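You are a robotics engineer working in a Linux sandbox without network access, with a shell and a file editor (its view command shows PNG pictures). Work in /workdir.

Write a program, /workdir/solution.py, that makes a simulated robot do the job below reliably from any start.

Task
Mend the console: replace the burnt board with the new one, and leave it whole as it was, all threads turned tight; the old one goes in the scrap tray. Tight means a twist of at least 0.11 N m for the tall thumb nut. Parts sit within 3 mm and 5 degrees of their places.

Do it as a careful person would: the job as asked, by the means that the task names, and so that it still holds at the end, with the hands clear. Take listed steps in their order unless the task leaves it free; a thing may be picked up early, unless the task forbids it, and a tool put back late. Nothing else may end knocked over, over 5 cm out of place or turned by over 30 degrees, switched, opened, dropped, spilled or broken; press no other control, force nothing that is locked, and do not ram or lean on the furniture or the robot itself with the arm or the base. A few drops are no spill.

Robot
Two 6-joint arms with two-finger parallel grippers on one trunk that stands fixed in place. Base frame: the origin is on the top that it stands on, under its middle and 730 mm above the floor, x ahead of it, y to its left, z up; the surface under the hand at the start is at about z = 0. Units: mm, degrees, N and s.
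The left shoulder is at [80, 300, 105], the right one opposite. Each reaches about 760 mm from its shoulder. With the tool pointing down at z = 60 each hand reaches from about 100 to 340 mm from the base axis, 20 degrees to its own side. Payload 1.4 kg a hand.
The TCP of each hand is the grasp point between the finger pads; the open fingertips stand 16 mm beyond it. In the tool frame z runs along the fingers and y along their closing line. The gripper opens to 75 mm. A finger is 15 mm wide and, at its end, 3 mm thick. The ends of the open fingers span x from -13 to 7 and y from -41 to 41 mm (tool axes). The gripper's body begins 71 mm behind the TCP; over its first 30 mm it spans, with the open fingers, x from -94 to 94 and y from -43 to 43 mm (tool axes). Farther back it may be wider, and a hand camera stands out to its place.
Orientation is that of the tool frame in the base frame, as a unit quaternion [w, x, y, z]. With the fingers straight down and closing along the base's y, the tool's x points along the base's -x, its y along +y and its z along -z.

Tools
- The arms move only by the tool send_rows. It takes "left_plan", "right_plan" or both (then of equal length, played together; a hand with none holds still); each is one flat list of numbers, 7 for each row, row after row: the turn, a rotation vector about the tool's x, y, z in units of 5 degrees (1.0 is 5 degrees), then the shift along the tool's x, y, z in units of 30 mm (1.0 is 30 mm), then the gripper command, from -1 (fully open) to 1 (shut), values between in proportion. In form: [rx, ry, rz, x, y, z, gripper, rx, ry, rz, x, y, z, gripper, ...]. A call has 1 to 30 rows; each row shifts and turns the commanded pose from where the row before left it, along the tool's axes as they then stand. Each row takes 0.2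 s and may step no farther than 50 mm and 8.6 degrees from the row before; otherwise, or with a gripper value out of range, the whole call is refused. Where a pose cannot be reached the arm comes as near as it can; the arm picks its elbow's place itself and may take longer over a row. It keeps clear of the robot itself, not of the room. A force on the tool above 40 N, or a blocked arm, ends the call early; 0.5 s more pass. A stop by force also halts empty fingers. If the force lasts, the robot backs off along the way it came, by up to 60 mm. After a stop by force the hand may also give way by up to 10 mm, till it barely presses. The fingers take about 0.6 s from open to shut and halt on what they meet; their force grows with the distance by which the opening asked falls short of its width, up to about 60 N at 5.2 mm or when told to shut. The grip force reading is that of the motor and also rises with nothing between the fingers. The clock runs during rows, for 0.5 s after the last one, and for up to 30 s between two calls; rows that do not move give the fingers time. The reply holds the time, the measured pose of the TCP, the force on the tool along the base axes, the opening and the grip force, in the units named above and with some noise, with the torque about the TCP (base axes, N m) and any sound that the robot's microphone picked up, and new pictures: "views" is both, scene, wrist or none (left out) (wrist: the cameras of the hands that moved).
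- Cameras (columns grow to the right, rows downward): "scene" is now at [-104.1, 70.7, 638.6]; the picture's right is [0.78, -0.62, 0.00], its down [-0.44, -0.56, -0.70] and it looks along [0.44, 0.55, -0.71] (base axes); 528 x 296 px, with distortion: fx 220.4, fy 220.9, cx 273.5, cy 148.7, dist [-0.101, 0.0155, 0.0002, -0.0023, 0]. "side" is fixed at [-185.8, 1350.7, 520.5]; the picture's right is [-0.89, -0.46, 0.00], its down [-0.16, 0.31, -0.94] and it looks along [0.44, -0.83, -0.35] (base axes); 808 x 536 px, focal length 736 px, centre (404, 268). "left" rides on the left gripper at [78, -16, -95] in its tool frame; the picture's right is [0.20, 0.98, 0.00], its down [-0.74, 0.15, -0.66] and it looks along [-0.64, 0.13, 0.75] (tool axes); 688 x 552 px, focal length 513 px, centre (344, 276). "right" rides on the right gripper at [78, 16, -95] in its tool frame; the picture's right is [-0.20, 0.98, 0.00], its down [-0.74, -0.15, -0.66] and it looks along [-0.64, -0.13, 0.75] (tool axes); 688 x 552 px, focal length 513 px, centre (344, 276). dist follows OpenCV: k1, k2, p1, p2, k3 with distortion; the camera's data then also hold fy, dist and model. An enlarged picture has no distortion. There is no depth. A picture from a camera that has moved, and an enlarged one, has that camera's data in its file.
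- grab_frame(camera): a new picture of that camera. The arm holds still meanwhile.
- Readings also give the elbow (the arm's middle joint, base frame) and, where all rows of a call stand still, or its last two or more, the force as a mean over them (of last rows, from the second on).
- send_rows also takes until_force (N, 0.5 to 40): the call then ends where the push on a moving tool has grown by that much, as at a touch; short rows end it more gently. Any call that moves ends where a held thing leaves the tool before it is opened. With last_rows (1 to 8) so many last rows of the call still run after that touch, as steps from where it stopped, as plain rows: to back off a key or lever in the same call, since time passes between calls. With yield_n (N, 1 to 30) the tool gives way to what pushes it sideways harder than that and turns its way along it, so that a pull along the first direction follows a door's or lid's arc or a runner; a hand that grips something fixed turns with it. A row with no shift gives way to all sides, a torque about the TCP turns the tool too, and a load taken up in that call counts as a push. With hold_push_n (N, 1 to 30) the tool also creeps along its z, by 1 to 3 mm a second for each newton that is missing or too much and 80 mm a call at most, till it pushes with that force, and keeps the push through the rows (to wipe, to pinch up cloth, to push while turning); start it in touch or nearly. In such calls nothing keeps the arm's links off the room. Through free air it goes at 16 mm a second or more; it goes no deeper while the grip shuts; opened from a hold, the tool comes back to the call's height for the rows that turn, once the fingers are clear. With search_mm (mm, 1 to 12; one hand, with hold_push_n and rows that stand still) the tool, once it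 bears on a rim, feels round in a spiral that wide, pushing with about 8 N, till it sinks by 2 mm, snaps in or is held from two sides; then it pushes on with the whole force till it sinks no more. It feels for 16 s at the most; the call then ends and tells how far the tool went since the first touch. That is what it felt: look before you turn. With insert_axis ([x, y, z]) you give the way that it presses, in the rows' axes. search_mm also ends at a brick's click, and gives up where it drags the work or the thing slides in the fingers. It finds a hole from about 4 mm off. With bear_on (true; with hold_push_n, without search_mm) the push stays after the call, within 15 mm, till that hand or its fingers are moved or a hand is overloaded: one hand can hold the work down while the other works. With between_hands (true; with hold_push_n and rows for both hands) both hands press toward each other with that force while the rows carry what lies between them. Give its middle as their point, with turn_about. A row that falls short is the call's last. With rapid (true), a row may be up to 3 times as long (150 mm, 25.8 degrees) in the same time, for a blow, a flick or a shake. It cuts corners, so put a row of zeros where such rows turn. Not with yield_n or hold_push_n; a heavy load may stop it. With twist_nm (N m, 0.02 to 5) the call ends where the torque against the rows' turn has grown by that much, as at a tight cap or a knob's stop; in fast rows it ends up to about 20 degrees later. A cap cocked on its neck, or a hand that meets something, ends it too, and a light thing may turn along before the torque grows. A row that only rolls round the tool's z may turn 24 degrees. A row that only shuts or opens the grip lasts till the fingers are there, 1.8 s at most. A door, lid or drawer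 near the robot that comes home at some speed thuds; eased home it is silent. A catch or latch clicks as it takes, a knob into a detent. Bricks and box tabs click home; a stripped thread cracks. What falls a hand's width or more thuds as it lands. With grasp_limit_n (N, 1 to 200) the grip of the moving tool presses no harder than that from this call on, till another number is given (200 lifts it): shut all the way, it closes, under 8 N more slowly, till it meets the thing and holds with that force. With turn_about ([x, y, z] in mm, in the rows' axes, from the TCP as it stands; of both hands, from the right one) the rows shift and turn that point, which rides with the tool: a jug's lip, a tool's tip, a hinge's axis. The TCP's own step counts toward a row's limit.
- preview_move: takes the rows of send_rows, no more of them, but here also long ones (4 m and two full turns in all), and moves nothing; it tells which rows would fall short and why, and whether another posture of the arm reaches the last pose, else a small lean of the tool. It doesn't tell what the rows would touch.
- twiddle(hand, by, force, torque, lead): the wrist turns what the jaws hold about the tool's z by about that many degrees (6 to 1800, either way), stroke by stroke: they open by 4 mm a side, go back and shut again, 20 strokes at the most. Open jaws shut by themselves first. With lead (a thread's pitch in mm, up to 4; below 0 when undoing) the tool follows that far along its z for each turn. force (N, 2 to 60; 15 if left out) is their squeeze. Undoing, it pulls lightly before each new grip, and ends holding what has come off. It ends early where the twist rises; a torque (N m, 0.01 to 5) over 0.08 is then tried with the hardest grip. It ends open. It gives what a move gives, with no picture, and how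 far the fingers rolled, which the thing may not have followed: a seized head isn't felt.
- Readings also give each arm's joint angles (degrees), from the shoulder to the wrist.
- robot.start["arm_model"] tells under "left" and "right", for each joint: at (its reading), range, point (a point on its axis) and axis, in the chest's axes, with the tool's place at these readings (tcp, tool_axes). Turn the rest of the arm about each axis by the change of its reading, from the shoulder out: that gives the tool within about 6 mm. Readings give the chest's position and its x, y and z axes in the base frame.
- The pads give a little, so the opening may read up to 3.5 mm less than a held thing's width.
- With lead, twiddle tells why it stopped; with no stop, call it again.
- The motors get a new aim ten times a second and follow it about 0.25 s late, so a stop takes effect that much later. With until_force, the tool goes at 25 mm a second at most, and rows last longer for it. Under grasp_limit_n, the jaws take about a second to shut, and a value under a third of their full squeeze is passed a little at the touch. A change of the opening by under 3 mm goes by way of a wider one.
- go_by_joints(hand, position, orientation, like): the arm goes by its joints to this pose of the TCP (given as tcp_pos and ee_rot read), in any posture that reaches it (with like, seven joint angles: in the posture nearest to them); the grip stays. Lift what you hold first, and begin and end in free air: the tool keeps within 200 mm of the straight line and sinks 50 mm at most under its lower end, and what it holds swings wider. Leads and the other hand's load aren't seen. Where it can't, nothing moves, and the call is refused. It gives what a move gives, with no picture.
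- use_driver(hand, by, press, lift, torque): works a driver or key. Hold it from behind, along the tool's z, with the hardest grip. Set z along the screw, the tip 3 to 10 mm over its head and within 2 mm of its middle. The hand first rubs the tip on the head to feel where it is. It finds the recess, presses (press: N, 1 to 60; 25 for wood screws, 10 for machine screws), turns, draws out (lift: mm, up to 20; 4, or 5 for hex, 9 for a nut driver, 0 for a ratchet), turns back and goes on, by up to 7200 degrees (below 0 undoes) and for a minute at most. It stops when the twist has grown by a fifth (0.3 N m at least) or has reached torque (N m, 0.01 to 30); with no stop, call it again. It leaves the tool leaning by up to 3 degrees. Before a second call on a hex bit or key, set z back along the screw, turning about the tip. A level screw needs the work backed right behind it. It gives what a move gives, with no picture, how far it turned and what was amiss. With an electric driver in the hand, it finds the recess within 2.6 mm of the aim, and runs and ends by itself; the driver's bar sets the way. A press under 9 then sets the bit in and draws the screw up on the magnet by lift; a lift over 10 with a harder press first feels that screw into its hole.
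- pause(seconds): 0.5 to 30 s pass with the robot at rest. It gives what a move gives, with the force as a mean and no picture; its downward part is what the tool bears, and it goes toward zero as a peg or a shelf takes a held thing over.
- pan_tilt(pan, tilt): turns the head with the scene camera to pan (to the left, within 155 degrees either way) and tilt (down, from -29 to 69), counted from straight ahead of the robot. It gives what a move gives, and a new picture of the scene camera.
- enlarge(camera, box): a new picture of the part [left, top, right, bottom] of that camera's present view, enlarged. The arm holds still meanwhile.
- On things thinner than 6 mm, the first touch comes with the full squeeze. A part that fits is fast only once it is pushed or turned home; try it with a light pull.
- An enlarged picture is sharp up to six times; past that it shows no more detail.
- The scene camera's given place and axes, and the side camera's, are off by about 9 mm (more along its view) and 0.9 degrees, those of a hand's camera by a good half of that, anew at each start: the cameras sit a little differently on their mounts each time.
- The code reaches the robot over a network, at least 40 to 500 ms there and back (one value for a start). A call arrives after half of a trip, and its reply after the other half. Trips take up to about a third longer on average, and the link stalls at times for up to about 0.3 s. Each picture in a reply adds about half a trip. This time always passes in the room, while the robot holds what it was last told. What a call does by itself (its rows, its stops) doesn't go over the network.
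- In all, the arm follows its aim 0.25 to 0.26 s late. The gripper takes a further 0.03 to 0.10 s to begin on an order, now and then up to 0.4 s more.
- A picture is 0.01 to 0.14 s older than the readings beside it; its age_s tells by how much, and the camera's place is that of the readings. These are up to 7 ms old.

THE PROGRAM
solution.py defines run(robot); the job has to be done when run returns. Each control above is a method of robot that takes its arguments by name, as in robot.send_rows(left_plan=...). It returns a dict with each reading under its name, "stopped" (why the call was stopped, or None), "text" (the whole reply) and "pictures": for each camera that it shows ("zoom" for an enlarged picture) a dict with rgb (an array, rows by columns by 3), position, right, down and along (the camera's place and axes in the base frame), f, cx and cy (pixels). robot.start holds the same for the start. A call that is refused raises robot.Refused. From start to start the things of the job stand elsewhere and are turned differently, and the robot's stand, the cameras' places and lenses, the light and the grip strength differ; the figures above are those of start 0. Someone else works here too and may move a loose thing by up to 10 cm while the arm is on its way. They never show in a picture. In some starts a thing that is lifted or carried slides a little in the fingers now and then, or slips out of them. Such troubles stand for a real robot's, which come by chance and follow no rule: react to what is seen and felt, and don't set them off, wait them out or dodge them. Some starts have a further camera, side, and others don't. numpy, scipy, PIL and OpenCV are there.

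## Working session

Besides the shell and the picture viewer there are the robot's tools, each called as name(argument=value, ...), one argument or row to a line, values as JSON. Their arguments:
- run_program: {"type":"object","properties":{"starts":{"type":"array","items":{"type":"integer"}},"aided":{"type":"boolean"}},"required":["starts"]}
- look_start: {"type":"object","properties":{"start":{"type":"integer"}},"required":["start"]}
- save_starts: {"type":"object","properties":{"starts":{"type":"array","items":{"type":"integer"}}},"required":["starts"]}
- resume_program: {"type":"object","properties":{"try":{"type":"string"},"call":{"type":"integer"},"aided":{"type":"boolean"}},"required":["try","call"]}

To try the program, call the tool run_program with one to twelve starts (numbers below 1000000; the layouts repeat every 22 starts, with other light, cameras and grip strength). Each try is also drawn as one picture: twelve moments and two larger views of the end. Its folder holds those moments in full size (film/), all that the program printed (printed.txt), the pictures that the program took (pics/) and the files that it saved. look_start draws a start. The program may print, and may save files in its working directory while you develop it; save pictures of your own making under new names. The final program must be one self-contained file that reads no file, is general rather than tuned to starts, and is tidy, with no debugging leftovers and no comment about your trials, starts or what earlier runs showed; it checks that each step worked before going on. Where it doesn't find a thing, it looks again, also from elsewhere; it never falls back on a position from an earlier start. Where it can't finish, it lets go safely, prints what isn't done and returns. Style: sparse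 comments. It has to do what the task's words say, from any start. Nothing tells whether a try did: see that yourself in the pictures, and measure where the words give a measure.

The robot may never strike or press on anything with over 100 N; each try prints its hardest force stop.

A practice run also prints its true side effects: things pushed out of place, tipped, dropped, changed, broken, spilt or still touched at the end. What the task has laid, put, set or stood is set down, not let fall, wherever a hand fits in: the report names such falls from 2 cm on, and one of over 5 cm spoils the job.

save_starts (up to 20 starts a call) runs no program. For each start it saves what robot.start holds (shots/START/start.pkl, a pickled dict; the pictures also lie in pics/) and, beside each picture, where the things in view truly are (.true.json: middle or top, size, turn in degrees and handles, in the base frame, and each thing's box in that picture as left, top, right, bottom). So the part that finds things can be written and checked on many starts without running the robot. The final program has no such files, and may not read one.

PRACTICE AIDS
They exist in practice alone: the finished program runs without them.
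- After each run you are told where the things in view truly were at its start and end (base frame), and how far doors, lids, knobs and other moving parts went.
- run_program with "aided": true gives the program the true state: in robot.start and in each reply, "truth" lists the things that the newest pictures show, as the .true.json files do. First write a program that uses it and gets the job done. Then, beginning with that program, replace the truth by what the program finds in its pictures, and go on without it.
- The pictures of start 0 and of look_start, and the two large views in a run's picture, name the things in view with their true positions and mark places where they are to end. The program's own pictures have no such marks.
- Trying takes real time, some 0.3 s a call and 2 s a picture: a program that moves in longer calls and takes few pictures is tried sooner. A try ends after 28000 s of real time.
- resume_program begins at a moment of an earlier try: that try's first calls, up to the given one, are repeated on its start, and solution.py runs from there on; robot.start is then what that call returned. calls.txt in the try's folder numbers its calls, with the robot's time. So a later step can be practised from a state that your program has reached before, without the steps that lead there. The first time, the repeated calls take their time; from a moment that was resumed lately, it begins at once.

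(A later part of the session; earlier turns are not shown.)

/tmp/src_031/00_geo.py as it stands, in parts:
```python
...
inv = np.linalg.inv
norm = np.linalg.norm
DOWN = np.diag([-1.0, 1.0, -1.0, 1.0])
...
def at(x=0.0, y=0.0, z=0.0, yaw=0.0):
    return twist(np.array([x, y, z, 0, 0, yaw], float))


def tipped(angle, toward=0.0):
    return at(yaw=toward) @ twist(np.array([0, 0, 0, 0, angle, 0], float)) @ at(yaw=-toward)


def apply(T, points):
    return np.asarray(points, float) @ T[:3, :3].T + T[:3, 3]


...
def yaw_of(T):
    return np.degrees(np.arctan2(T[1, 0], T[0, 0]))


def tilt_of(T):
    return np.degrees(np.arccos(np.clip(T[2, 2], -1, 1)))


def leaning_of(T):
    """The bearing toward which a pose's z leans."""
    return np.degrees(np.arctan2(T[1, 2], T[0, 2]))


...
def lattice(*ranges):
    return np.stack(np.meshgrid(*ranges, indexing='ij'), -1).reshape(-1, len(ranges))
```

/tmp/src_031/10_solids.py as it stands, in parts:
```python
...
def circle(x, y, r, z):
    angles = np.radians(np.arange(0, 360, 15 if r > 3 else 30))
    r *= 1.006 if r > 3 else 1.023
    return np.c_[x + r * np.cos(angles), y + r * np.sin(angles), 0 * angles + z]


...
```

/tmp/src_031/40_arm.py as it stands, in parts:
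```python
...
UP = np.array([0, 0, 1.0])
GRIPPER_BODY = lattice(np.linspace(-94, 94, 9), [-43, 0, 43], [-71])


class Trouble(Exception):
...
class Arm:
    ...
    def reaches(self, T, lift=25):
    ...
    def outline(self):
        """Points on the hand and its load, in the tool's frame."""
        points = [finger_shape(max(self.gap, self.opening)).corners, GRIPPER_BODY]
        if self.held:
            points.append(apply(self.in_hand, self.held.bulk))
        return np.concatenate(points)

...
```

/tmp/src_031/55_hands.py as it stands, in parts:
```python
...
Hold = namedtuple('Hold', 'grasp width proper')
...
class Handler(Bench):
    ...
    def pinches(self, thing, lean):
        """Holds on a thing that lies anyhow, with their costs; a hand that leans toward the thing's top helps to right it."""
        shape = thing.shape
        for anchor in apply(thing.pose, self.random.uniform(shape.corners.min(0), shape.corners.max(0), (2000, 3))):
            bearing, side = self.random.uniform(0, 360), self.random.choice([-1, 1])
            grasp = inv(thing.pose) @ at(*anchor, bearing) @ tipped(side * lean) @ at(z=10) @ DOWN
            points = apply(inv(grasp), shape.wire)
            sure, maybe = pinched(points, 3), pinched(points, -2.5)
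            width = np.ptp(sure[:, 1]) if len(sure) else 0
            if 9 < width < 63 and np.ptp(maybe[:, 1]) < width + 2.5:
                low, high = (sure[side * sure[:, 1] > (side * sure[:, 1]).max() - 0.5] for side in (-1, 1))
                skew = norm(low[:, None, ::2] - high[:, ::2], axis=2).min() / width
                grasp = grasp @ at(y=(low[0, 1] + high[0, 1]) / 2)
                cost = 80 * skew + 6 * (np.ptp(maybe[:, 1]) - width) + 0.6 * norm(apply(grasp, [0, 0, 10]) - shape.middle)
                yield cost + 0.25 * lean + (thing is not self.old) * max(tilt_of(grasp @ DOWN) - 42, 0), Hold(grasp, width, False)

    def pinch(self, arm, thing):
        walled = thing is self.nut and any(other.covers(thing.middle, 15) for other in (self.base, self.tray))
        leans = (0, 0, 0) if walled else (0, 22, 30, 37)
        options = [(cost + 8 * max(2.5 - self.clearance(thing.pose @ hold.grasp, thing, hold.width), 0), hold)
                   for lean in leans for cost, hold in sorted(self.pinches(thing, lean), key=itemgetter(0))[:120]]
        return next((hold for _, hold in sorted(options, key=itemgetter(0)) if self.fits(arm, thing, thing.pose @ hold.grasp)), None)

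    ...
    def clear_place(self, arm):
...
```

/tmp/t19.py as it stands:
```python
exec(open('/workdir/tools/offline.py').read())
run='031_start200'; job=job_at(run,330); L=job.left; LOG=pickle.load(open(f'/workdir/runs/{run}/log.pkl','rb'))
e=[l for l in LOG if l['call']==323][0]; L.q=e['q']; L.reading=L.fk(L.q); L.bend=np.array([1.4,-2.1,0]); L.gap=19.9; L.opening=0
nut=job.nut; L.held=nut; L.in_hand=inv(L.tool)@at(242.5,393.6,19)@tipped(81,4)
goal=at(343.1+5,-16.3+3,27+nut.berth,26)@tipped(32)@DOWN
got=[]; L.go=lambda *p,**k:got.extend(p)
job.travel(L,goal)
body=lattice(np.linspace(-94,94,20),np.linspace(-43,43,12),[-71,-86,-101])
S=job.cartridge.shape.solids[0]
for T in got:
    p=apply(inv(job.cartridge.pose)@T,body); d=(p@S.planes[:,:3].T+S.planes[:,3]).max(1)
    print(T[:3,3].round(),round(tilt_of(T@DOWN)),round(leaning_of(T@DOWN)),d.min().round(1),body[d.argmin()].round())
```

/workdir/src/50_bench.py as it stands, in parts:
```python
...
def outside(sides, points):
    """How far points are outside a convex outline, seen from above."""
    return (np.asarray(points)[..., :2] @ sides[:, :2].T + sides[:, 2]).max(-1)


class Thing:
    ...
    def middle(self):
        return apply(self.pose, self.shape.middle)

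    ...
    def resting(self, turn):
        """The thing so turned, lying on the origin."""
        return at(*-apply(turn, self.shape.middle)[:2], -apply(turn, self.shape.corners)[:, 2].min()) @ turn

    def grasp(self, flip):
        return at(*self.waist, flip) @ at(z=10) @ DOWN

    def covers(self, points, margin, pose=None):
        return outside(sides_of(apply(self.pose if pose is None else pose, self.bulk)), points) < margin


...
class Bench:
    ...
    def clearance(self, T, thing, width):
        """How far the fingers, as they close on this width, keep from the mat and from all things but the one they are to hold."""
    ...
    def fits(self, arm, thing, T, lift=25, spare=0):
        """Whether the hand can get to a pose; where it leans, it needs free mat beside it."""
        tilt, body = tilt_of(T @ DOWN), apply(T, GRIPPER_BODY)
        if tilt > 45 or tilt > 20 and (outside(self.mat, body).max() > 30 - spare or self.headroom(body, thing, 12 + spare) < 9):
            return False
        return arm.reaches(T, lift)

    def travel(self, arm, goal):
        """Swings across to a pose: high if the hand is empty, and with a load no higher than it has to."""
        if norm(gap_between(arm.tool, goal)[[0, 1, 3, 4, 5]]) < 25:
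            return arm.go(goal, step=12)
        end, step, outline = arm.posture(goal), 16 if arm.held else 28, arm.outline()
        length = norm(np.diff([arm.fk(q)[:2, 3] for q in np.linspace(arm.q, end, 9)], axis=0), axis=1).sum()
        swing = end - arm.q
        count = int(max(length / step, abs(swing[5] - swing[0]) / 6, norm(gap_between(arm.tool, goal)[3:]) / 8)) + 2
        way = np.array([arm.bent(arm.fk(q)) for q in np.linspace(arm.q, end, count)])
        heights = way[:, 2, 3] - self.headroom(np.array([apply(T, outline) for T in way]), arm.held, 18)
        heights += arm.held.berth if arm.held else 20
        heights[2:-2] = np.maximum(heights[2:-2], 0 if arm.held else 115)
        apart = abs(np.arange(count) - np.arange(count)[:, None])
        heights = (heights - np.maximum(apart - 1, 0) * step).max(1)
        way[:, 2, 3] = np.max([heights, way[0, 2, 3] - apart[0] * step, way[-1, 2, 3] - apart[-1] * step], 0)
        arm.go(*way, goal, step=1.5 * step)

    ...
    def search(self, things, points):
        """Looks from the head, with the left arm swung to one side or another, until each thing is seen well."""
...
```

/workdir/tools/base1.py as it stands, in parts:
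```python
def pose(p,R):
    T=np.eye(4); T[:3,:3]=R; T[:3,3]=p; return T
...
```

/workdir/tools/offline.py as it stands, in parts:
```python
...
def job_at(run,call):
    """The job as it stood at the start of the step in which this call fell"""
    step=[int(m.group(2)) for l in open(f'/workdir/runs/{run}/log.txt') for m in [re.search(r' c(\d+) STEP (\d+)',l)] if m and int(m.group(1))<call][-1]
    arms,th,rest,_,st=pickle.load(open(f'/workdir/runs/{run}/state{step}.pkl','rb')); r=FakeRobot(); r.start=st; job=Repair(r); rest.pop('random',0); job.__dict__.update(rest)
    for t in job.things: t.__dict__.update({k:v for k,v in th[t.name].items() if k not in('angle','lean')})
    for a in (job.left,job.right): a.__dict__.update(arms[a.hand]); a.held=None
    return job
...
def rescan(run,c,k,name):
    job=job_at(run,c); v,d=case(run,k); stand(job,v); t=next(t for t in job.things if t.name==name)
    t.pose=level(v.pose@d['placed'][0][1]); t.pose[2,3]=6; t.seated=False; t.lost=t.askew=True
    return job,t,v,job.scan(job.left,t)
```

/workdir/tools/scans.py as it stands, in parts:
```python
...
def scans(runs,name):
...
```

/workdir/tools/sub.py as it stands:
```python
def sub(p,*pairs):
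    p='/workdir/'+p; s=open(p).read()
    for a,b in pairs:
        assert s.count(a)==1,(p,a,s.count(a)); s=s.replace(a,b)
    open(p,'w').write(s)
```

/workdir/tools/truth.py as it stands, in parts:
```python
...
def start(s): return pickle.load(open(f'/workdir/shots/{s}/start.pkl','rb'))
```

View /workdir/view/a.png

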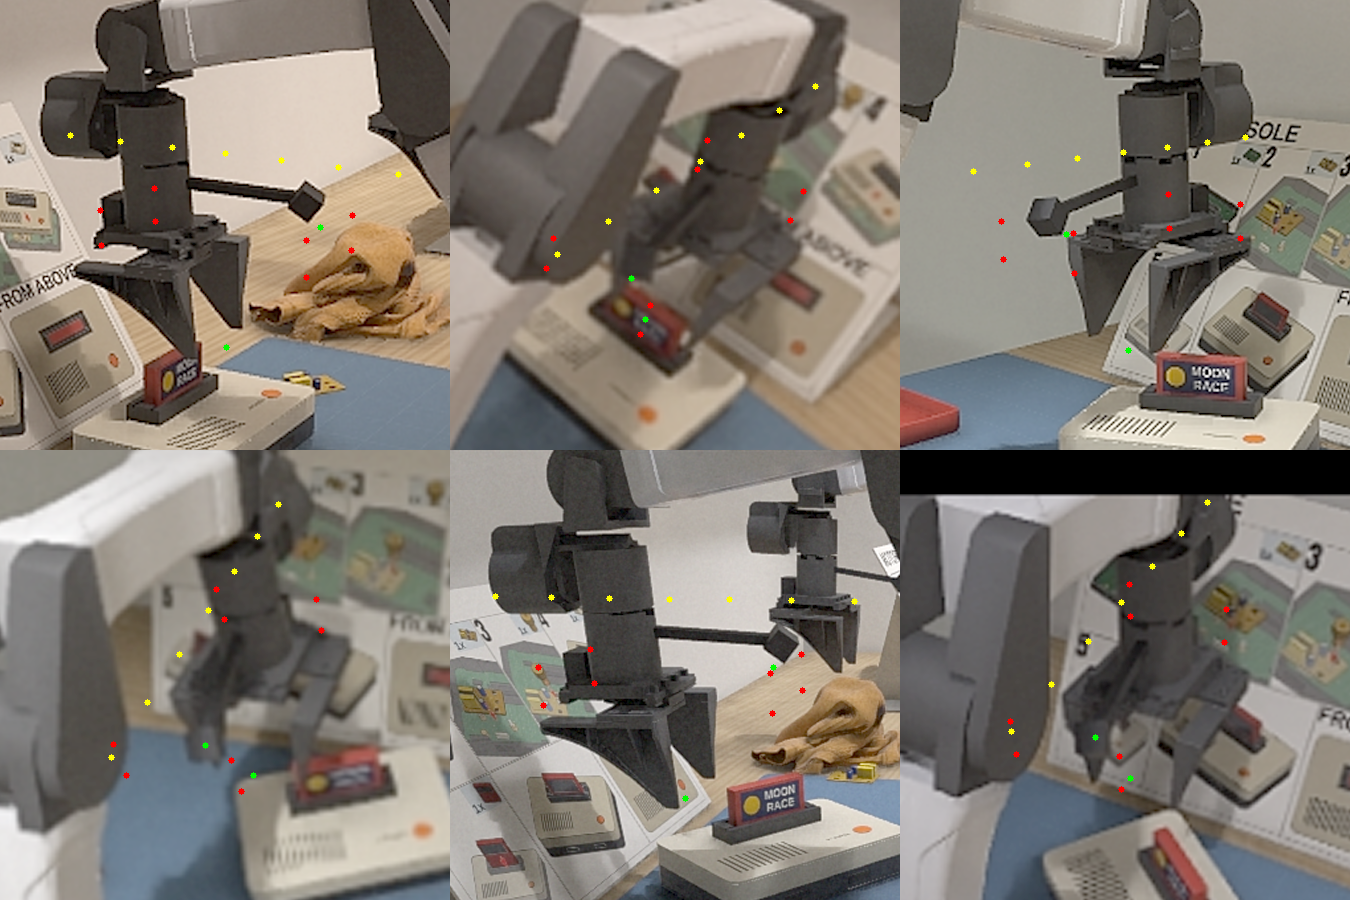

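```bash
cd /workdir && sed -n 24,78p runs/031_start196/log.txt | cut -c1-170; for s in 202 198; do echo == $s; grep "STEP\|TROUBLE\|INJECT\|SCAN\|PINCH\|PLACE\|CLASP" runs/031_start$s/log.txt | cut -c1-170 | tail -n +6; grep "see console" runs/031_start$s/log.txt | awk 'NR%6==0' | cut -c1-70; done
```

```text
  45.1 c24   see top shell [364.4 228.6  28.8 -89.5]  1.6 bend [1.6 0.7]
  47.3 c25     mv go 4 [387.9 230.6  85.5 -89.5  -0.1  -0.2] err [-0.5  1.8  1.7  0.2 -0.1  0. ] F [-0.7  0.1  1.5] M -0.01 gap 33.1
  48.2 c26     mv settle 1 [389.8 229.3  84.3 -89.4  -0.4  -0.1] err [ 1.4  0.5  0.5  0.1 -0.4  0.2] F [0.8 0.2 0.4] M -0.04 gap 33.1
  49.2 c27     mv settle 1 [387.2 229.2  81.7 -89.7   0.4  -0.2] err [-1.2  0.4 -2.1  0.2  0.4 -0.1] F [-0.7  0.4 -0.4] M -0.01 gap 33.1
  50.3 c28     mv settle 1 [385.9 230.   82.7 -89.7   0.6  -0.3] err [-2.5  1.2 -1.1  0.3  0.6 -0.1] F [-0.4  0.1 -1.2] M -0.03 gap 33.1
  51.9 c29    grip (0, 40) 13.3 [387.3 228.8  84.8 -89.7   0.1  -0.1]
  53.0 c30     mv go 3 [386.3 229.6  87.3 -89.6   0.4  -0.1] err [-1.   0.8 -5.5 -0.1  0.2  0.1] F [-1.9  2.2 -7.6] M 0.01 gap 13.3
  54.4 c31   ! send_rows {'heard': 'pop'}
  54.4 c31     mv go 4 [388.3 229.9  98.7 -89.5  -0.   -0.1] err [ 1.   1.1 -2.1  0.  -0.2  0.2] F [ 0.1 -0.4 -1.7] M -0.06 gap 13.3
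  56.8 c32     mv go 9 [387.8 229.3 138.4 -89.7  -0.   -0.1] err [ 0.5  0.5 -4.4  0.  -0.2  0. ] F [-2.   1.3 -2. ] M -0.04 gap 13.3
  56.8 c32  > put_aside left
  56.8 c32  spot for cartridge [375.   60.    6.   -9.7]
  56.8 c32   PLACE cartridge [375.   60.    6.   -9.7] tilt 0 lean 0
  61.5 c33 TROUBLE the cartridge has slipped from the fingers ['<lambda>', 'set_aside', 'put_aside', 'set_down', 'travel', 'travel', 'go', 'play']
  61.5 c33  > regroup
  61.5 c33  > recover left cartridge
  62.3 c34   ! send_rows {'stopped': 'stopped in row 1 (left hand): the held thing left the tool; the commanded pose is now the measured one'}
  63.0 c35 TROUBLE stopped in row 1 (left hand): the held thing left the tool; the commanded pose is now the measured one ['regroup', 'recover', 'go', 'play']
  63.0 c35 STEP 1 take the cartridge out
  63.0 c35  > recover left cartridge
  64.4 c36     mv go 4 [374.7  63.1 131.  -10.1  -1.5   1.3] err [ 0.5  0.3 -0.3  0.1  0.1  0.2] F [ 0.  -1.2 -1.1] M 0.0 gap 0.0
  65.8 c37    grip (60,) 59.4 [373.8  63.7 132.5 -10.2  -1.5   1.3]
  65.8 c37  > hunt left cartridge
  67.8 c38     mv go 7 [339.3  88.9 137.1 -36.6  -0.7   0.7] err [ 0.5  0.4  2.1 -0.7 -0.6  0.6] F [ 0.2  0.6 -0.9] M 0.07 gap 74.5
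  67.8 c39   fit#3 cartridge 0.92 [ 3.  -1.3  0.7 -0.2 -0.8 -0.4]
  67.8 c39   fit#4 cartridge 0.92 [ 0. -0. -0. -0. -0.  0.]
  67.8 c39   see cartridge [377.3  59.5   6.7 -11. ] tilt 1 0.0 bend [1.6 0.7]
  67.8 c39   SCAN cartridge True tilt 1 dir 155 [376.8  59.7  45.7]
  70.2 c40     mv go 7 [375.   58.9 118.4 -12.   -0.9   0.6] err [-1.4 -1.   2.7 -0.2 -0.3 -1. ] F [-3.8  2.8 -1.7] M -0.02 gap 74.5
  70.2 c41   fit#5 cartridge 0.90 [ 0.5  3.2 -0.9  0.2  0.1  0.3]
  70.2 c41   see cartridge [378.3  62.6   5.8 -10.6] tilt 1 3.2 bend [1.6 0.7]
  72.2 c42     mv go 4 [376.9  64.6  83.7 -10.3   0.   -0.3] err [-0.6  1.9 -5.1  0.4  0.7  0.3] F [ 1.8 -2.   0.1] M -0.03 gap 33.8
  73.1 c43     mv settle 1 [376.6  63.3  87.8 -10.6  -0.3  -0.2] err [-0.9  0.6 -1.   0.3  0.4  0.1] F [-0.8  0.1 -1.6] M 0.06 gap 33.8
  73.1 c44   fit#6 cartridge 0.91 [-1.5 -1.6  1.  -0.   0.1 -0.2]
  73.1 c44   see cartridge [376.6  61.3   6.8 -10.8] tilt 1 2.1 bend [1.6 0.7]
  74.8 c45     mv go 4 [376.6  62.3  73.8 -11.1  -0.5   0.1] err [ 0.7  0.8  0.   0.   0.1 -0.3] F [ 3.4 -2.9  0.7] M 0.05 gap 33.8
  76.6 c46    grip (0, 40) 13.3 [376.8  62.4  73.2 -11.3  -0.6   0.2]
  77.7 c47     mv go 3 [376.9  62.2  83.1 -11.3  -0.7   0.2] err [ 0.1 -0.2  1.9 -0.  -0.1  0. ] F [-0.9  1.  -1.8] M 0.0 gap 13.3
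  78.7 c48     mv go 1 [377.2  61.7  87.1 -11.4  -0.7   0.3] err [ 0.4 -0.7  0.  -0.1 -0.1 -0.1] F [-2.2  2.7 -1.7] M -0.02 gap 13.3
  78.7 c48  > put_aside left
  78.7 c48  spot for cartridge [375.   60.    6.  -11.4]
  78.7 c48   PLACE cartridge [375.   60.    6.  -11.4] tilt 0 lean 0
  79.9 c49     mv go 2 [375.8  60.  108.6 -11.4  -0.6   0.3] err [ 0.3  0.1  1.7 -0.3 -0.7  0. ] F [-4.   3.2 -2.3] M -0.03 gap 13.3
  79.9 c50   fit#7 cartridge 0.92 [ 0.3 -0.1  0.7 -0.2 -0.1 -0.1]
  79.9 c50   HELD off [169.2 -13.3  25.5   0.3  -1.   78.1] inhand [-0.4 -0.1  0.7 -0.2  0.2 -0.1]
  81.9 c51     mv go 6 [374.7  60.1  81.3 -11.1   0.8  -0.5] err [-0.6  0.2 -2.   0.3  0.6  0.2] F [-0.2 -0.5  1. ] M -0.03 gap 13.3
  83.3 c52     mv touch 1 [375.8  60.   74.9 -11.5   0.5  -0.4] err [ 0.5  0.1 -3.4  0.2  0.3 -0.2] F [ 3.1 -2.4  0.2] M 0.03 gap 13.3
  84.7 c53     mv touch 1 [375.1  59.4  74.4 -11.4   0.1  -0.1] err [-0.2 -0.5 -0.9 -0.1 -0.1 -0.1] F [ 3.8 -1.8 -0. ] M -0.04 gap 13.3
  86.0 c54     mv touch 1 [376.9  60.8  74.1 -11.1   0.1  -0.1] err [ 1.6  0.9  1.8 -0.1 -0.1  0.2] F [ 3.2 -1.9  0.1] M -0.05 gap 13.3
  87.4 c55     mv touch 1 [375.4  59.4  73.4 -11.4  -0.1   0. ] err [ 0.1 -0.5  4.1 -0.2 -0.3 -0.1] F [ 3.6 -2.2  1.8] M 0.01 gap 13.3
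  88.8 c56     mv touch 1 [374.9  59.   72.  -11.3  -0.1   0.1] err [-0.4 -0.9  5.7 -0.3 -0.3  0.1] F [ 2.2 -1.2  8.2] M -0.01 gap 13.3
  88.8 c56    touch -0.28805756262809723
  90.9 c58    grip (30.3,) 30.2 [374.8  59.5  73.  -11.3  -0.1   0. ]
  92.5 c59     mv go 5 [376.1  59.4 111.2 -11.4  -0.9   0.6] err [ 1.3 -0.1  4.2 -0.5 -0.9 -0.1] F [-4.1  2.8 -1.8] M 0.0 gap 30.2
  92.5 c60   fit#8 cartridge 0.88 [ 0.3  1.5 -0.  -0.1 -0.7  0. ]
== 202
  99.9 c54   PLACE top shell [360.  555.    6.  -81.4] tilt 0 lean 0
 122.0 c66 STEP 3 undo the thumb nut
 360.5 c169   PLACE thumb nut [225.   90.    6.   51.1] tilt 0 lean 0
 360.5 c169 INJECTED drop thumb nut 11 14
 365.9 c171 TROUBLE the thumb nut has slipped from the fingers ['unscrew', 'put_aside', 'set_down', 'travel', 'travel', 'go', 'spoilt', 'play']
 374.0 c175   SCAN thumb nut True tilt 0 dir -43 [258.3 159.1  26.3]
 381.3 c178 STEP 3 undo the thumb nut
 381.3 c178 STEP 4 put the burnt board in the scrap tray
 420.4 c202 STEP 5 fit the new board
 427.8 c206   SCAN thumb nut True tilt 1 dir -130 [260.2 159.5  27.4]
 442.9 c214   PLACE thumb nut [225.   90.    6.    9.5] tilt 0 lean 0
 501.7 c248 STEP 6 turn the thumb nut tight
 519.6 c258 INJECTED drop thumb nut 21 26
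 526.9 c260 TROUBLE the thumb nut has slipped from the fingers ['insert', 'find', '<genexpr>', 'sighted', 'travel', 'travel', 'go', 'spoilt', 'play']
 534.5 c264   SCAN thumb nut True tilt 0 dir 119 [257.6 212.1  26.7]
 542.1 c267 STEP 6 turn the thumb nut tight
 550.2 c271   SCAN thumb nut True tilt 1 dir -66 [257.7 213.2  27.8]
 564.8 c280   PLACE thumb nut [195.  105.    6.  -20.7] tilt 0 lean 0
 221.1 c110   see console [ 278.1  230.2    4.  -119.2]  0.4 bend [ 1.
 345.7 c164   see console [ 275.4  231.8    3.7 -118.5]  0.2 bend [ 1.
 484.4 c236   see console [ 277.4  228.7    6.9 -119. ]  3.2 bend [ 0.
 542.1 c267   see console [ 276.4  228.5    5.3 -118.9]  2.0 bend [ 0.
 624.2 c314   see console [ 277.9  229.4    5.  -118.9]  0.7 bend [ 1.
 780.1 c374   see console [ 276.2  229.5    5.3 -119.4]  0.4 bend [ 1.
== 198
 111.7 c62 STEP 3 undo the thumb nut
 349.5 c163   PLACE thumb nut [270.  375.    6.  105.8] tilt 0 lean 0
 349.5 c163 INJECTED drop thumb nut 3 9
 353.5 c165 TROUBLE the thumb nut has slipped from the fingers ['unscrew', 'put_aside', 'set_down', 'travel', 'travel', 'go', 'spoilt', 'play']
 361.6 c169   SCAN thumb nut True tilt 81 dir -74 [387.3 311.5  19.3]
 372.8 c172 STEP 3 undo the thumb nut
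 372.8 c172 STEP 4 put the burnt board in the scrap tray
 418.8 c197 STEP 5 fit the new board
 427.3 c201   SCAN thumb nut True tilt 81 dir -68 [389.  306.8  21.5]
 427.3 c201   PINCH thumb nut (array([390.7, 305.5,  33.4, -10.6,  -0. ,  -0. ]), 'w 26.7 theta 81 room 2.8', array([-1.5,  1.2, 13.2]))
 456.0 c215   CLASP thumb nut False False 26.7
 456.0 c215   PINCH thumb nut (array([386.3, 303.7,  33.3, -18. ,  -0. ,  -0. ]), 'w 26.7 theta 82 room 2.7', array([-1.6, -1.3, 11.6]))
 474.3 c226   CLASP thumb nut True False 26.7
 476.9 c229   PLACE thumb nut [ 290.4  429.5   13.4 -104.9] tilt 82 lean 0
 504.3 c244   SCAN thumb nut True tilt 80 dir 65 [288.  419.3  13. ]
 547.4 c269 STEP 6 turn the thumb nut tight
 547.4 c270   PINCH thumb nut (array([290.1, 424.1,  26.9,  63.5,   9.6,  19.2]), 'w 18.5 theta 58 room 4.0', array([-4.2,  0.3, 13.2]))
 556.9 c273   PINCH thumb nut (array([271.6, 410. ,  25.8,  70.7, -11.4, -32.5]), 'w 18.4 theta 43 room 2.9', array([-4.8,  0.2, 14.9]))
 583.1 c286   CLASP thumb nut True False 18.4
 587.5 c290   PLACE thumb nut [285.  375.2   6.1 -79. ] tilt 1 lean 42
 621.0 c307   SCAN thumb nut True tilt 0 dir 159 [290.4 382.6  20.4]
 635.4 c316 INJECTED drop thumb nut 16 19
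 641.9 c318 TROUBLE the thumb nut has slipped from the fingers ['insert', 'find', '<genexpr>', 'sighted', 'travel', 'travel', 'go', 'spoilt', 'play']
 652.3 c324   SCAN thumb nut True tilt 0 dir -154 [343.6 335.8  28.6]
 663.3 c327 STEP 6 turn the thumb nut tight
 671.3 c331   SCAN thumb nut True tilt 0 dir -143 [344.8 336.9  29. ]
 693.3 c343   PLACE thumb nut [285.  375.    6.    7.4] tilt 0 lean 0
 208.4 c104   see console [400.4 313.3  10.2 -88.8]  0.6 bend [-1.   3
 333.9 c158   see console [399.2 313.2  10.1 -88.4]  0.5 bend [-0.9  3
 504.3 c244   see console [399.8 321.6   3.7 -89.5]  9.6 bend [-2.2  3
 621.0 c307   see console [400.8 317.3   3.7 -88.7]  0.6 bend [-2.3  3
 740.9 c370   see console [400.4 315.8   7.7 -89.7]  4.2 bend [-2.2  3
 761.0 c382   see console [400.1 316.8   7.5 -89.1]  0.7 bend [-2.   3
 882.7 c434   see console [398.1 316.7   7.6 -90. ]  0.6 bend [-2.2  3
1049.4 c504   see console [402.2 314.5  10.7 -88.8]  5.1 bend [-2.3  3
```

```bash
cd /workdir && export OMP_NUM_THREADS=1 && cat > /tmp/p3.py <<'EOF'
from sub import sub
sub('src/40_arm.py',
 ("""GRIPPER_BODY = lattice(np.linspace(-94, 94, 9), [-43, 0, 43], [-71])
""","""GRIPPER_BODY = lattice(np.linspace(-94, 94, 9), [-43, 0, 43], [-71])
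WRIST = lattice(np.linspace(-100, 100, 9), [-43, 0, 43], [-101, -150])
"""),
 ("corners, GRIPPER_BODY]","corners, GRIPPER_BODY, WRIST]"))
sub('src/50_bench.py',
 ("""        tilt, body = tilt_of(T @ DOWN), apply(T, GRIPPER_BODY)
        if tilt > 45 or tilt > 20 and (outside(self.mat, body).max() > 30 - spare or self.headroom(body, thing, 12 + spare) < 9):
            return False
        return arm.reaches(T, lift)
""","""        tilt, body = tilt_of(T @ DOWN), apply(T, GRIPPER_BODY)
        headroom = min(self.headroom(body, thing, 12 + spare) - 9, self.headroom(apply(T, WRIST), thing, 30 + spare) - 20)
        if tilt > 45 or tilt > 20 and (outside(self.mat, body).max() > 30 - spare or headroom < 0):
            return False
        return arm.reaches(T, lift)
"""),
 ("""        heights = way[:, 2, 3] - self.headroom(np.array([apply(T, outline) for T in way]), arm.held, 18)
""","""        margin = 18 + 0.6 * max(tilt_of(T @ DOWN) for T in (arm.tool, goal))
        heights = way[:, 2, 3] - self.headroom(np.array([apply(T, outline) for T in way]), arm.held, margin)
"""))
sub('src/55_hands.py',
 ('''        """Holds on a thing that lies anyhow, with their costs; a hand that leans toward the thing's top helps to right it."""
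''','''        """Holds on a thing that lies anyhow, with the hand leaning by this much, and their costs."""
'''),
 ("""                cost = 80 * skew + 6 * (np.ptp(maybe[:, 1]) - width) + 0.6 * norm(apply(grasp, [0, 0, 10]) - shape.middle)
                yield cost + 0.25 * lean + (thing is not self.old) * max(tilt_of(grasp @ DOWN) - 42, 0), Hold(grasp, width, False)
""","""                cost = 80 * skew + 6 * (np.ptp(maybe[:, 1]) - width) + 0.6 * norm(apply(grasp, [0, 0, 10]) - shape.middle)
                yield cost + 0.25 * lean, Hold(grasp, width, False)
"""),
 ("""        walled = thing is self.nut and any(other.covers(thing.middle, 15) for other in (self.base, self.tray))
        leans = (0, 0, 0) if walled else (0, 22, 30, 37)
        options = [(cost + 8 * max(2.5 - self.clearance(thing.pose @ hold.grasp, thing, hold.width), 0), hold)
                   for lean in leans for cost, hold in sorted(self.pinches(thing, lean), key=itemgetter(0))[:120]]
""",'''        """The best such hold. In the open, the hand leans toward the thing's top, which helps to right it."""
        walled = thing is self.nut and any(other.covers(thing.middle, 15) for other in (self.base, self.tray))
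        righting, options = not walled and thing is not self.old, []
        for lean in (0, 0, 12, 19) if walled else (0, 22, 30, 37):
            holds = [(cost + righting * max(tilt_of(hold.grasp @ DOWN) - 42, 0), hold) for cost, hold in self.pinches(thing, lean)]
            for cost, hold in sorted(holds, key=itemgetter(0))[:500 if walled else 120]:
                room = self.clearance(thing.pose @ hold.grasp, thing, hold.width)
                options.append((cost + 8 * max(2.5 - room, 0) + 15 * (walled and room < 1.2), hold))
'''))
EOF
PYTHONPATH=tools python3 /tmp/p3.py
cat > /tmp/t21.py <<'EOF'
exec(open('/workdir/tools/offline.py').read())
from multiprocessing import Pool
def one(a):
    run,c,k,ok,txt=a; job,t,v,r=rescan(run,c,k,'thumb nut')
    if not r: return a,None
    if c>200 and '031' in run: job.old.pose=None
    t0=time.time(); h=job.pinch(job.left,t)
    if not h: return a,'no pinch'
    T=t.pose@h.grasp
    return a,f't{tilt_of(t.pose):.0f} {t.middle.round()} -> {T[:3,3].round()} yaw {yaw_of(T@DOWN):.0f} lean {tilt_of(T@DOWN):.0f}@{leaning_of(T@DOWN):.0f} w {h.width:.1f} room {job.clearance(T,t,h.width):.1f} {apply(h.grasp,[0,0,10]).round(1)} {time.time()-t0:.1f}s'
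if __name__=='__main__':
    S=[]
    for run,lo,hi in (('031_start190',205,300),('031_start198',200,202),('031_start200',225,227),('031_start183',160,300),('031_start186',160,330),('030_start186',260,268)):
        S+=[s for s in scans([run],'thumb nut') if lo<=s[1]<=hi and s[3]]
    for (run,c,k,ok,txt),r in Pool(2).map(one,S): print(run[-3:],c,r)
EOF
python3 /tmp/t21.py
```

```text
190 212 t179 [325. 293.  20.] -> [320. 295.  29.] yaw -28 lean 19@152 w 18.3 room 2.5 [-2.1 -1.6 11.7] 10.6s
190 225 t180 [325. 293.  19.] -> [321. 295.  36.] yaw -31 lean 0@-132 w 12.0 room 3.4 [4.  3.4 3.8] 9.6s
190 250 t180 [328. 297.  19.] -> [322. 300.  36.] yaw -23 lean 12@157 w 12.0 room 4.5 [-3.  -2.3  3.5] 9.8s
190 267 t180 [326. 295.  19.] -> [322. 296.  36.] yaw -23 lean 0@-116 w 12.0 room 2.9 [3.5 2.7 4.3] 10.2s
190 280 t180 [328. 296.  19.] -> [320. 299.  26.] yaw -18 lean 12@162 w 18.3 room 2.5 [-5.4 -3.4 14. ] 10.2s
198 201 t82 [388. 306.  21.] -> [387. 306.  34.] yaw -18 lean 0@110 w 26.7 room 2.9 [-2.4 -1.3 11.6] 8.6s
200 226 t80 [349. 285.  20.] -> [348. 284.  33.] yaw -66 lean 0@-93 w 19.5 room 3.0 [-2.6 -1.3 11.7] 8.5s
183 170 t0 [297. 247.  38.] -> [297. 247.  50.] yaw 94 lean 0@155 w 18.3 room 3.6 [ 0.4  0.1 12.8] 11.0s
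183 187 t0 [301. 247.  35.] -> [300. 242.  47.] yaw 88 lean 0@2 w 18.4 room 2.8 [-5.1 -0.  13.1] 10.8s
183 286 t0 [284. 297.  29.] -> [285. 293.  44.] yaw 104 lean 0@143 w 18.4 room 1.0 [-2.8 -1.8 16.5] 12.3s
183 293 t0 [286. 300.  28.] -> [286. 298.  44.] yaw 105 lean 0@-171 w 18.4 room 0.3 [-1.7 -1.2 17. ] 11.0s
186 169 t0 [268. 354.  17.] -> [267. 354.  27.] yaw -76 lean 0@25 w 18.4 room 5.2 [ 0.6  0.2 11. ] 5.2s
186 265 t180 [251. 345.  20.] -> [253. 350.  28.] yaw 63 lean 30@63 w 18.4 room 5.7 [-0.1 -0.1 11.1] 4.0s
186 284 t179 [246. 344.  20.] -> [248. 349.  28.] yaw 72 lean 30@72 w 18.3 room 5.9 [ 0.  -0.  11.6] 4.3s
186 321 t80 [357.  41.  13.] -> [366.  47.  25.] yaw 37 lean 37@37 w 18.9 room 3.0 [-3.4  0.  16.3] 2.1s
186 260 t180 [242. 288.  25.] -> [242. 287.  44.] yaw -107 lean 0@-8 w 12.1 room 0.5 [-0.4 -0.   2.1] 9.6s
186 267 t180 [242. 289.  25.] -> [242. 289.  44.] yaw 43 lean 0@88 w 12.0 room 0.1 [0.4 0.3 2. ] 10.0s
```

```bash
cd /workdir && export OMP_NUM_THREADS=1 && sed -i 's/\[-43, 0, 43\], \[-101, -150\])/[-43, 0, 43], [-145])/' src/40_arm.py && python3 /tmp/t19.py | head -9; tools/build.sh final; python3 tools/lint.py; awk 'length>150' solution.py | wc -l; grep -n "#" solution.py | cut -c1-170
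```

```text
[261. 398.  70.] 37 -11 39.2 [ -94.   43. -101.]
[270. 387.  70.] 36 -10 35.7 [ -94.   43. -101.]
[279. 376.  54.] 34 -10 32.9 [ -94.   43. -101.]
[287. 364.  67.] 33 -9 30.7 [ -94.   43. -101.]
[295. 353.  83.] 32 -9 37.3 [-94.  43. -86.]
[303. 340.  83.] 31 -8 40.4 [-94.  43. -86.]
[311. 327.  83.] 30 -7 44.5 [-94.  43. -86.]
[318. 314.  81.] 29 -6 53.8 [-94.  43. -71.]
[325. 301.  80.] 28 -4 64.7 [-84.  43. -71.]
undefined set()
attrs {'thing.lies'}
unused ['run']
lines 1827 longest 145
0
73:# Shapes and colours
75:# Red, green, blue; the least and the most light that it is seen in; the white that its sheen may add
186:# Seeing
382:    for _ in range(2):  # blur moves an edge unless it is measured in linear light
504:# What the things look like, each in its own frame with z = 0 at its foot
568:    stem = 5.2 if lie == 'on its side' else 6  # on its side, the shiny flanks mirror the ground
578:# Moving
847:# The work place
868:    # The ways in which it may come to lie: tilt, toward where, and how far above the mat
880:        self.slack = 0 if waist is None else self.height - waist[2] + 6  # how far it can slide before it leaves the fingers
1231:        # The backs of the fingers need a wide berth from the tall cartridge, which topples at a touch
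1245:# Handling
1538:# The job
1614:            # Dropped into the console, it is easier to see and to take once the burnt board is out
```

```bash
cd /workdir && python3 - <<'EOF'
import glob,re
import numpy as np
for f in sorted(glob.glob('runs/03[01]_*/log.txt')):
    L=open(f).read().split('\n')
    for i,l in enumerate(L):
        if 'CLASP thumb nut True False' in l:
            m=re.search(r'\[(.*?)\] err \[(.*?)\] F \[(.*?)\]',L[i-2])
            p=np.array(m[1].split(),float)
            if np.hypot(p[4],p[5])>20: print(f[5:17],l[:13],p,'errz',m[2].split()[2],'F',m[3])
EOF
sed -n 425,445p runs/031_start200/log.txt | cut -c1-150
```

```text
 569.6 c300   see console [409.4 233.    3.6 -61.5]  0.4 bend [ 1.4 -2.1]
 574.7 c301     mv go 1 [356.1 264.5  49.  -61.3  -0.1   0.3] err [ 0.5 -0.5  0.8 -0.3  0.  -0.2] F [-0.1  0.5  0. ] M 0.03 gap 19.1
 574.7 c302   fit#85 new board 0.64 [ 0.1 -0.1 -0.1 -0.  -0.  -0.3]
 574.7 c302   fit#86 new board 0.65 [ 0.1 -0.1  4.3  0.  -0.  -0.3]
 574.7 c302   fit#87 new board 0.65 [ 0.2 -0.1  8.7  0.  -0.1 -0.3]
 574.7 c302   fit#88 new board 0.64 [ 0.  -0.1 -2.2 -0.   0.  -0.3]
 574.7 c302   fit#89 new board 0.64 [ 0.1 -0.1 -0.1 -0.  -0.  -0.3]
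 574.7 c302   fit#90 new board 0.65 [ 0.2 -0.1  5.4  0.  -0.1 -0.3]
 574.7 c302   HELD off [ 0.8  0.1 12.4 -0.1 -0.2 -0.2] inhand [-0.2  0.   1.4 -0.  -0.1 -0.3]
 574.7 c302   fit#91 console 0.55 [ 0.3 -0.2 -0.  -0.1  0.7 -0. ]
 574.7 c302   see console [409.4 232.6   3.6 -61.5]  0.4 bend [ 1.4 -2.1]
 580.6 c303     mv go 4 [355.8 264.3  40.5 -61.4  -0.1   0.3] err [ 0.2 -0.4 -0.8 -0.3 -0.  -0.2] F [-0.   0.1  0.9] M -0.06 gap 19.1
 582.7 c304     mv go 4 [355.8 264.2  37.7 -61.2  -0.1   0.2] err [ 0.2 -0.5  5.  -0.1  0.  -0. ] F [ 0.6 -1.2  6.8] M -0.03 gap 19.1
 585.1 c306    grip (36.1,) 36.1 [351.9 263.   38.4 -61.    0.6   0.7]
 586.8 c307     mv go 5 [351.2 263.2  73.7 -61.1  -0.1   1. ] err [-0.7  0.2  1.3 -0.3 -0.8 -0.1] F [ 0.  -0.8 -0.7] M 0.02 gap 36.1
 586.8 c308   fit#92 console 0.58 [-0.1  1.7  0.5  0.1  0.5  0.1]
 586.8 c308   see console [410.8 233.5   4.1 -61.4]  1.7 bend [ 1.4 -2.1]
 586.8 c308   fit#93 new board 0.86 [-0.  -0.1  0.7  0.4  0.6 -0. ]
 586.8 c308   MISFIT new board [-0.  -0.1  0.7  0.4  0.6 -0. ]
 586.8 c308 STEP 6 turn the thumb nut tight
 586.8 c308  > bring thumb nutTraceback (most recent call last):
  File "<stdin>", line 8, in <module>
TypeError: 'NoneType' object is not subscriptable
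```

```bash
cd /workdir && python3 - <<'EOF'
import glob,re
import numpy as np
for f in sorted(glob.glob('runs/03[01]_*/log.txt')):
    L=open(f).read().split('\n')
    for i,l in enumerate(L):
        if 'CLASP thumb nut True False' in l:
            m=re.search(r'\[(.*?)\] err \[(.*?)\] F \[(.*?)\]',L[i-2])
            if not m: continue
            p=np.array(m[1].split(),float)
            if np.hypot(p[4],p[5])>20: print(f[5:17],l[:13],p,'errz',m[2].split()[2],'F',m[3])
EOF
```

```text
030_start191  634.6 c345   [270.2 204.1  29.4 -89.   -4.8 -35.3] errz 4.1 F  0.5 -3.4  3.9
030_start192  619.4 c344   [320.   27.   26.   25.1  26.2  12.1] errz -0.4 F  2.7 -1.6 -0.3
031_start186  535.4 c296   [248.4 344.   27.5  43.7  25.1  23.9] errz -1.4 F -3.3 -0.9 -0.1
031_start186  586.1 c330   [351.4  42.5  23.2  44.9  25.2  24.8] errz -0.7 F -3.5  1.9  1.1
031_start186  625.8 c349   [ 352.2   44.1   32.4 -130.6  -22.5  -26. ] errz -0.3 F -2.1  3.4  0.6
031_start186  682.8 c378   [ 365.7   43.2   30.3 -149.8  -30.7  -18.9] errz 6. F -2.1  0.7 11.8
031_start195  504.8 c265   [439.9 495.9  27.3 121.5 -16.9  23.4] errz 1.6 F -2.5 -2.8 -0.4
031_start198  583.1 c286   [270.6 410.5  29.1  69.8 -11.1 -32.8] errz 3.3 F -6.4 -5.9 20.5
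031_start200  606.0 c320   [257.6 395.4  29.6  -8.   34.6  -5.7] errz 5.3 F 3.8 0.  9.6
031_start200  714.0 c403   [339.5 -10.2  28.   45.6  22.1  26.9] errz 2.4 F  0.9 -0.6  2.5
```

```bash
cd /workdir && grep -n "" runs/031_start200/calls.txt | sed -n '1,3p;308,312p;318,325p;353,360p' | cut -c1-200; cp solution.py /tmp/final_a.py; cat > solution.py <<'EOF'
def run(robot):
    r = robot.pan_tilt(pan=40.0, tilt=48.0)
    print(r['t'], r['left_tcp_pos'], r['left_ee_rot'], r['left_joint angles'], r['left_elbow'])
    for t in r.get('truth', []):
        print(t['name'], t.get('centre'))
    if 'side' in robot.start.get('pictures', {}):
        robot.grab_frame(camera='side')
EOF
```

```text
1:1 1.1 s go_by_joints
2:2 1.2 s grab_frame
3:3 3.3 s go_by_joints
308:308 587.0 s grab_frame
309:309 590.4 s preview_move
310:310 594.1 s send_rows
311:311 594.3 s grab_frame
312:312 596.6 s send_rows
318:318 603.2 s send_rows
319:319 604.3 s send_rows
320:320 606.0 s send_rows
321:321 607.2 s send_rows
322:322 608.7 s send_rows
323:323 609.8 s send_rows
324:324 611.7 s preview_move
325:325 611.9 s preview_move
353:353 617.4 s preview_move
354:354 618.1 s preview_move
355:355 624.2 s send_rows
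356:356 626.3 s send_rows
357:357 627.8 s send_rows
358:358 629.6 s send_rows
359:359 633.6 s send_rows
360:360 633.8 s grab_frame
```

resume_program(
  try="031_start200",
  call=323,
  aided=true,
)

```text
start 200: the program ran to its end; ended at 611 s after 1 calls; force stops 0; side effects: console nut is still touched; picture: runs/032_start200/film.png
truly, at the start (base frame, mm): console base middle [411.0, 226.0, 21.0], turned -63.0 degrees; new board middle [302.0, -21.0, 14.0], turned 106.0 degrees; top shell middle [411.0, 226.0, 47.0], turned -63.0 degrees; game cartridge middle [432.0, 237.0, 57.0], turned -63.0 degrees; scrap tray top [285.0, 505.0, 10.0], turned -90.0 degrees; project mat middle [365.0, 270.0, 6.0], turned -90.0 degrees; orange t-shirt middle [436.0, -217.0, 32.0], its own corners (two of the hem, then the upper outer ends) [[440.0, -296.0, 1.0], [432.0, -224.0, 1.0], [534.0, -168.0, 1.0], [359.0, -272.0, 1.0]], the middle of its top edge [458.0, -133.0, 5.0], 20% lying open; console leaflet middle [645.0, 285.0, 133.0], turned -91.0 degrees; scrap tray middle [285.0, 505.0, 17.0], turned -90.0 degrees
truly, at the end (base frame, mm): console base middle [411.0, 227.0, 21.0], turned -63.0 degrees; new board middle [368.0, 249.0, 28.0], turned -63.0 degrees; top shell middle [241.0, 160.0, 23.0], turned -63.0 degrees; game cartridge middle [479.0, 470.0, 13.0], turned -64.0 degrees; burnt board middle [283.0, 515.0, 18.0], turned 89.0 degrees; scrap tray top [285.0, 505.0, 10.0], turned -90.0 degrees; scrap tray middle [285.0, 505.0, 17.0], turned -90.0 degrees; orange t-shirt middle [436.0, -217.0, 32.0], its own corners (two of the hem, then the upper outer ends) [[440.0, -296.0, 1.0], [432.0, -224.0, 1.0], [534.0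, -168.0, 1.0], [359.0, -272.0, 1.0]], the middle of its top edge [458.0, -133.0, 5.0], 20% lying open; project mat middle [365.0, 270.0, 6.0], turned -90.0 degrees; console leaflet middle [645.0, 285.0, 133.0], turned -91.0 degrees
611.2 [260.9, 397.5, 37.6] [-0.323, 0.078, 0.943, 0.016] [-13.1, 33.9, 0.0, 98.7, 83.3, 102.5, -18.6] [222.9, 337.8, 324.3]
console base [411.0, 227.0, 21.0]
new board [368.0, 249.0, 28.0]
top shell [241.0, 160.0, 23.0]
game cartridge [479.0, 470.0, 13.0]
burnt board [283.0, 515.0, 18.0]
scrap tray None
scrap tray [285.0, 505.0, 17.0]
orange t-shirt [436.0, -217.0, 32.0]
project mat [365.0, 270.0, 6.0]
console leaflet [645.0, 285.0, 133.0]
```

```bash
cd /workdir && ls runs/032_start200/pics runs/032_start200/film; python3 - <<'EOF'
import cv2,glob,numpy as np
fs=sorted(glob.glob('/workdir/runs/032_start200/pics/*.png'))
ims=[cv2.imread(f) for f in fs]; print([(f,i.shape) for f,i in zip(fs,ims)])
ims=[cv2.resize(i,(1100,int(i.shape[0]*1100/i.shape[1])),interpolation=cv2.INTER_CUBIC) for i in ims[-2:]]
cv2.imwrite('/workdir/view/a.png',np.vstack(ims))
EOF
```

```text
runs/032_start200/film:
00_0s.png
01_31s.png
02_65s.png
03_87s.png
04_112s.png
05_150s.png
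06_203s.png
07_259s.png
08_329s.png
09_412s.png
10_538s.png
11_611s.png

runs/032_start200/pics:
370_scene.json
370_scene.png
[('/workdir/runs/032_start200/pics/370_scene.png', (296, 528, 3))]
```

View /workdir/view/a.png

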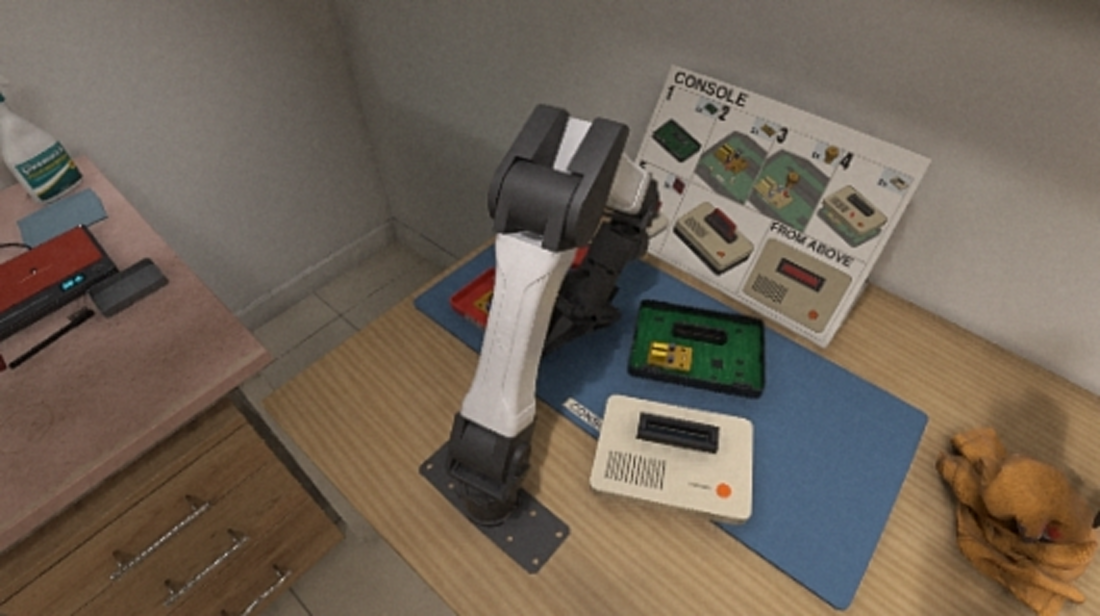

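```bash
cd /workdir && export OMP_NUM_THREADS=1 && cat > /tmp/p4.py <<'EOF'
from sub import sub
sub('src/40_arm.py',
 ("WRIST = lattice(np.linspace(-100, 100, 9), [-43, 0, 43], [-145])","WRIST = circle(0, 0, 110, -125)"))
sub('src/50_bench.py',
 ("""        headroom = min(self.headroom(body, thing, 12 + spare) - 9, self.headroom(apply(T, WRIST), thing, 30 + spare) - 20)
        if tilt > 45 or tilt > 20 and (outside(self.mat, body).max() > 30 - spare or headroom < 0):
""","""        headroom = min(self.headroom(body, thing, 12 + spare), self.headroom(apply(T, WRIST), thing, 35 + spare))
        if tilt > 45 or tilt > 20 and (outside(self.mat, body).max() > 30 - spare or headroom < 9):
"""))
EOF
PYTHONPATH=tools python3 /tmp/p4.py; cat > /tmp/t22.py <<'EOF'
exec(open('/workdir/tools/offline.py').read())
from multiprocessing import Pool
def one(a):
    run,c=a; job=job_at(run,c); L=job.left; t=job.nut; out=[]
    if t.askew and tilt_of(t.pose)>30:
        h=job.pinch(L,t); T=t.pose@h.grasp; out.append(f'pinch {T[:3,3].round()} lean {tilt_of(T@DOWN):.0f}@{leaning_of(T@DOWN):.0f}')
    else:
        t.pose=at(*t.middle[:2],6)@t.resting(tipped(80,10)); t.askew=True; t.seated=False
    for lean in (0,37):
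        h=min((( c+max(tilt_of(h.grasp@DOWN)-42,0),h) for c,h in job.pinches(t,lean)),key=itemgetter(0))[1]
        L.held=t; L.in_hand=inv(h.grasp); L.reading=t.pose@h.grasp; L.bend=np.zeros(3); t0=time.time()
        try: p=job.clear_place(L); out.append(f'{lean}: {p[:2,3].round()} tilt {tilt_of(p):.0f} lean {tilt_of(p@h.grasp@DOWN):.0f} {time.time()-t0:.0f}s')
        except Trouble as e: out.append(f'{lean}: {e}')
    return run,out
if __name__=='__main__':
    S=[('031_start200',330)]+[(f'031_start{s}',380) for s in (183,186,193,194,195,196,197,198,199,202)]
    for r in Pool(2).map(one,S): print(*r)
EOF
python3 /tmp/t22.py
```

```text
031_start200 ['pinch [369. 115.  25.] lean 0@88', '0: [431.  32.] tilt 80 lean 0 4s', '37: [374.  58.] tilt 11 lean 32 8s']
031_start183 ['0: [255. 379.] tilt 80 lean 0 0s', '37: [270. 347.] tilt 11 lean 32 11s']
031_start186 ['pinch [347.  45.  30.] lean 37@-128', '0: [263.  13.] tilt 138 lean 42 3s', '37: [354.  36.] tilt 111 lean 32 7s']
031_start193 ['0: [398.  67.] tilt 80 lean 0 4s', '37: [284. 373.] tilt 11 lean 32 7s']
031_start194 ['0: [240. 439.] tilt 80 lean 0 1s', '37: [284. 422.] tilt 11 lean 32 8s']
031_start195 ['0: [469. 440.] tilt 80 lean 0 0s', '37: [464. 467.] tilt 11 lean 32 7s']
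031_start196 ['0: [240. 146.] tilt 80 lean 0 0s', '37: [225.  17.] tilt 11 lean 32 8s']
031_start197 ['0: [326. 373.] tilt 80 lean 0 1s', '37: [313. 375.] tilt 11 lean 32 7s']
031_start198 ['0: [270. 364.] tilt 80 lean 0 0s', '37: [269. 377.] tilt 11 lean 32 7s']
031_start199 ['0: [225. 484.] tilt 80 lean 0 2s', '37: [269. 392.] tilt 11 lean 32 8s']
031_start202 ['0: [214.  92.] tilt 80 lean 0 0s', '37: [358. 134.] tilt 11 lean 32 6s']
```

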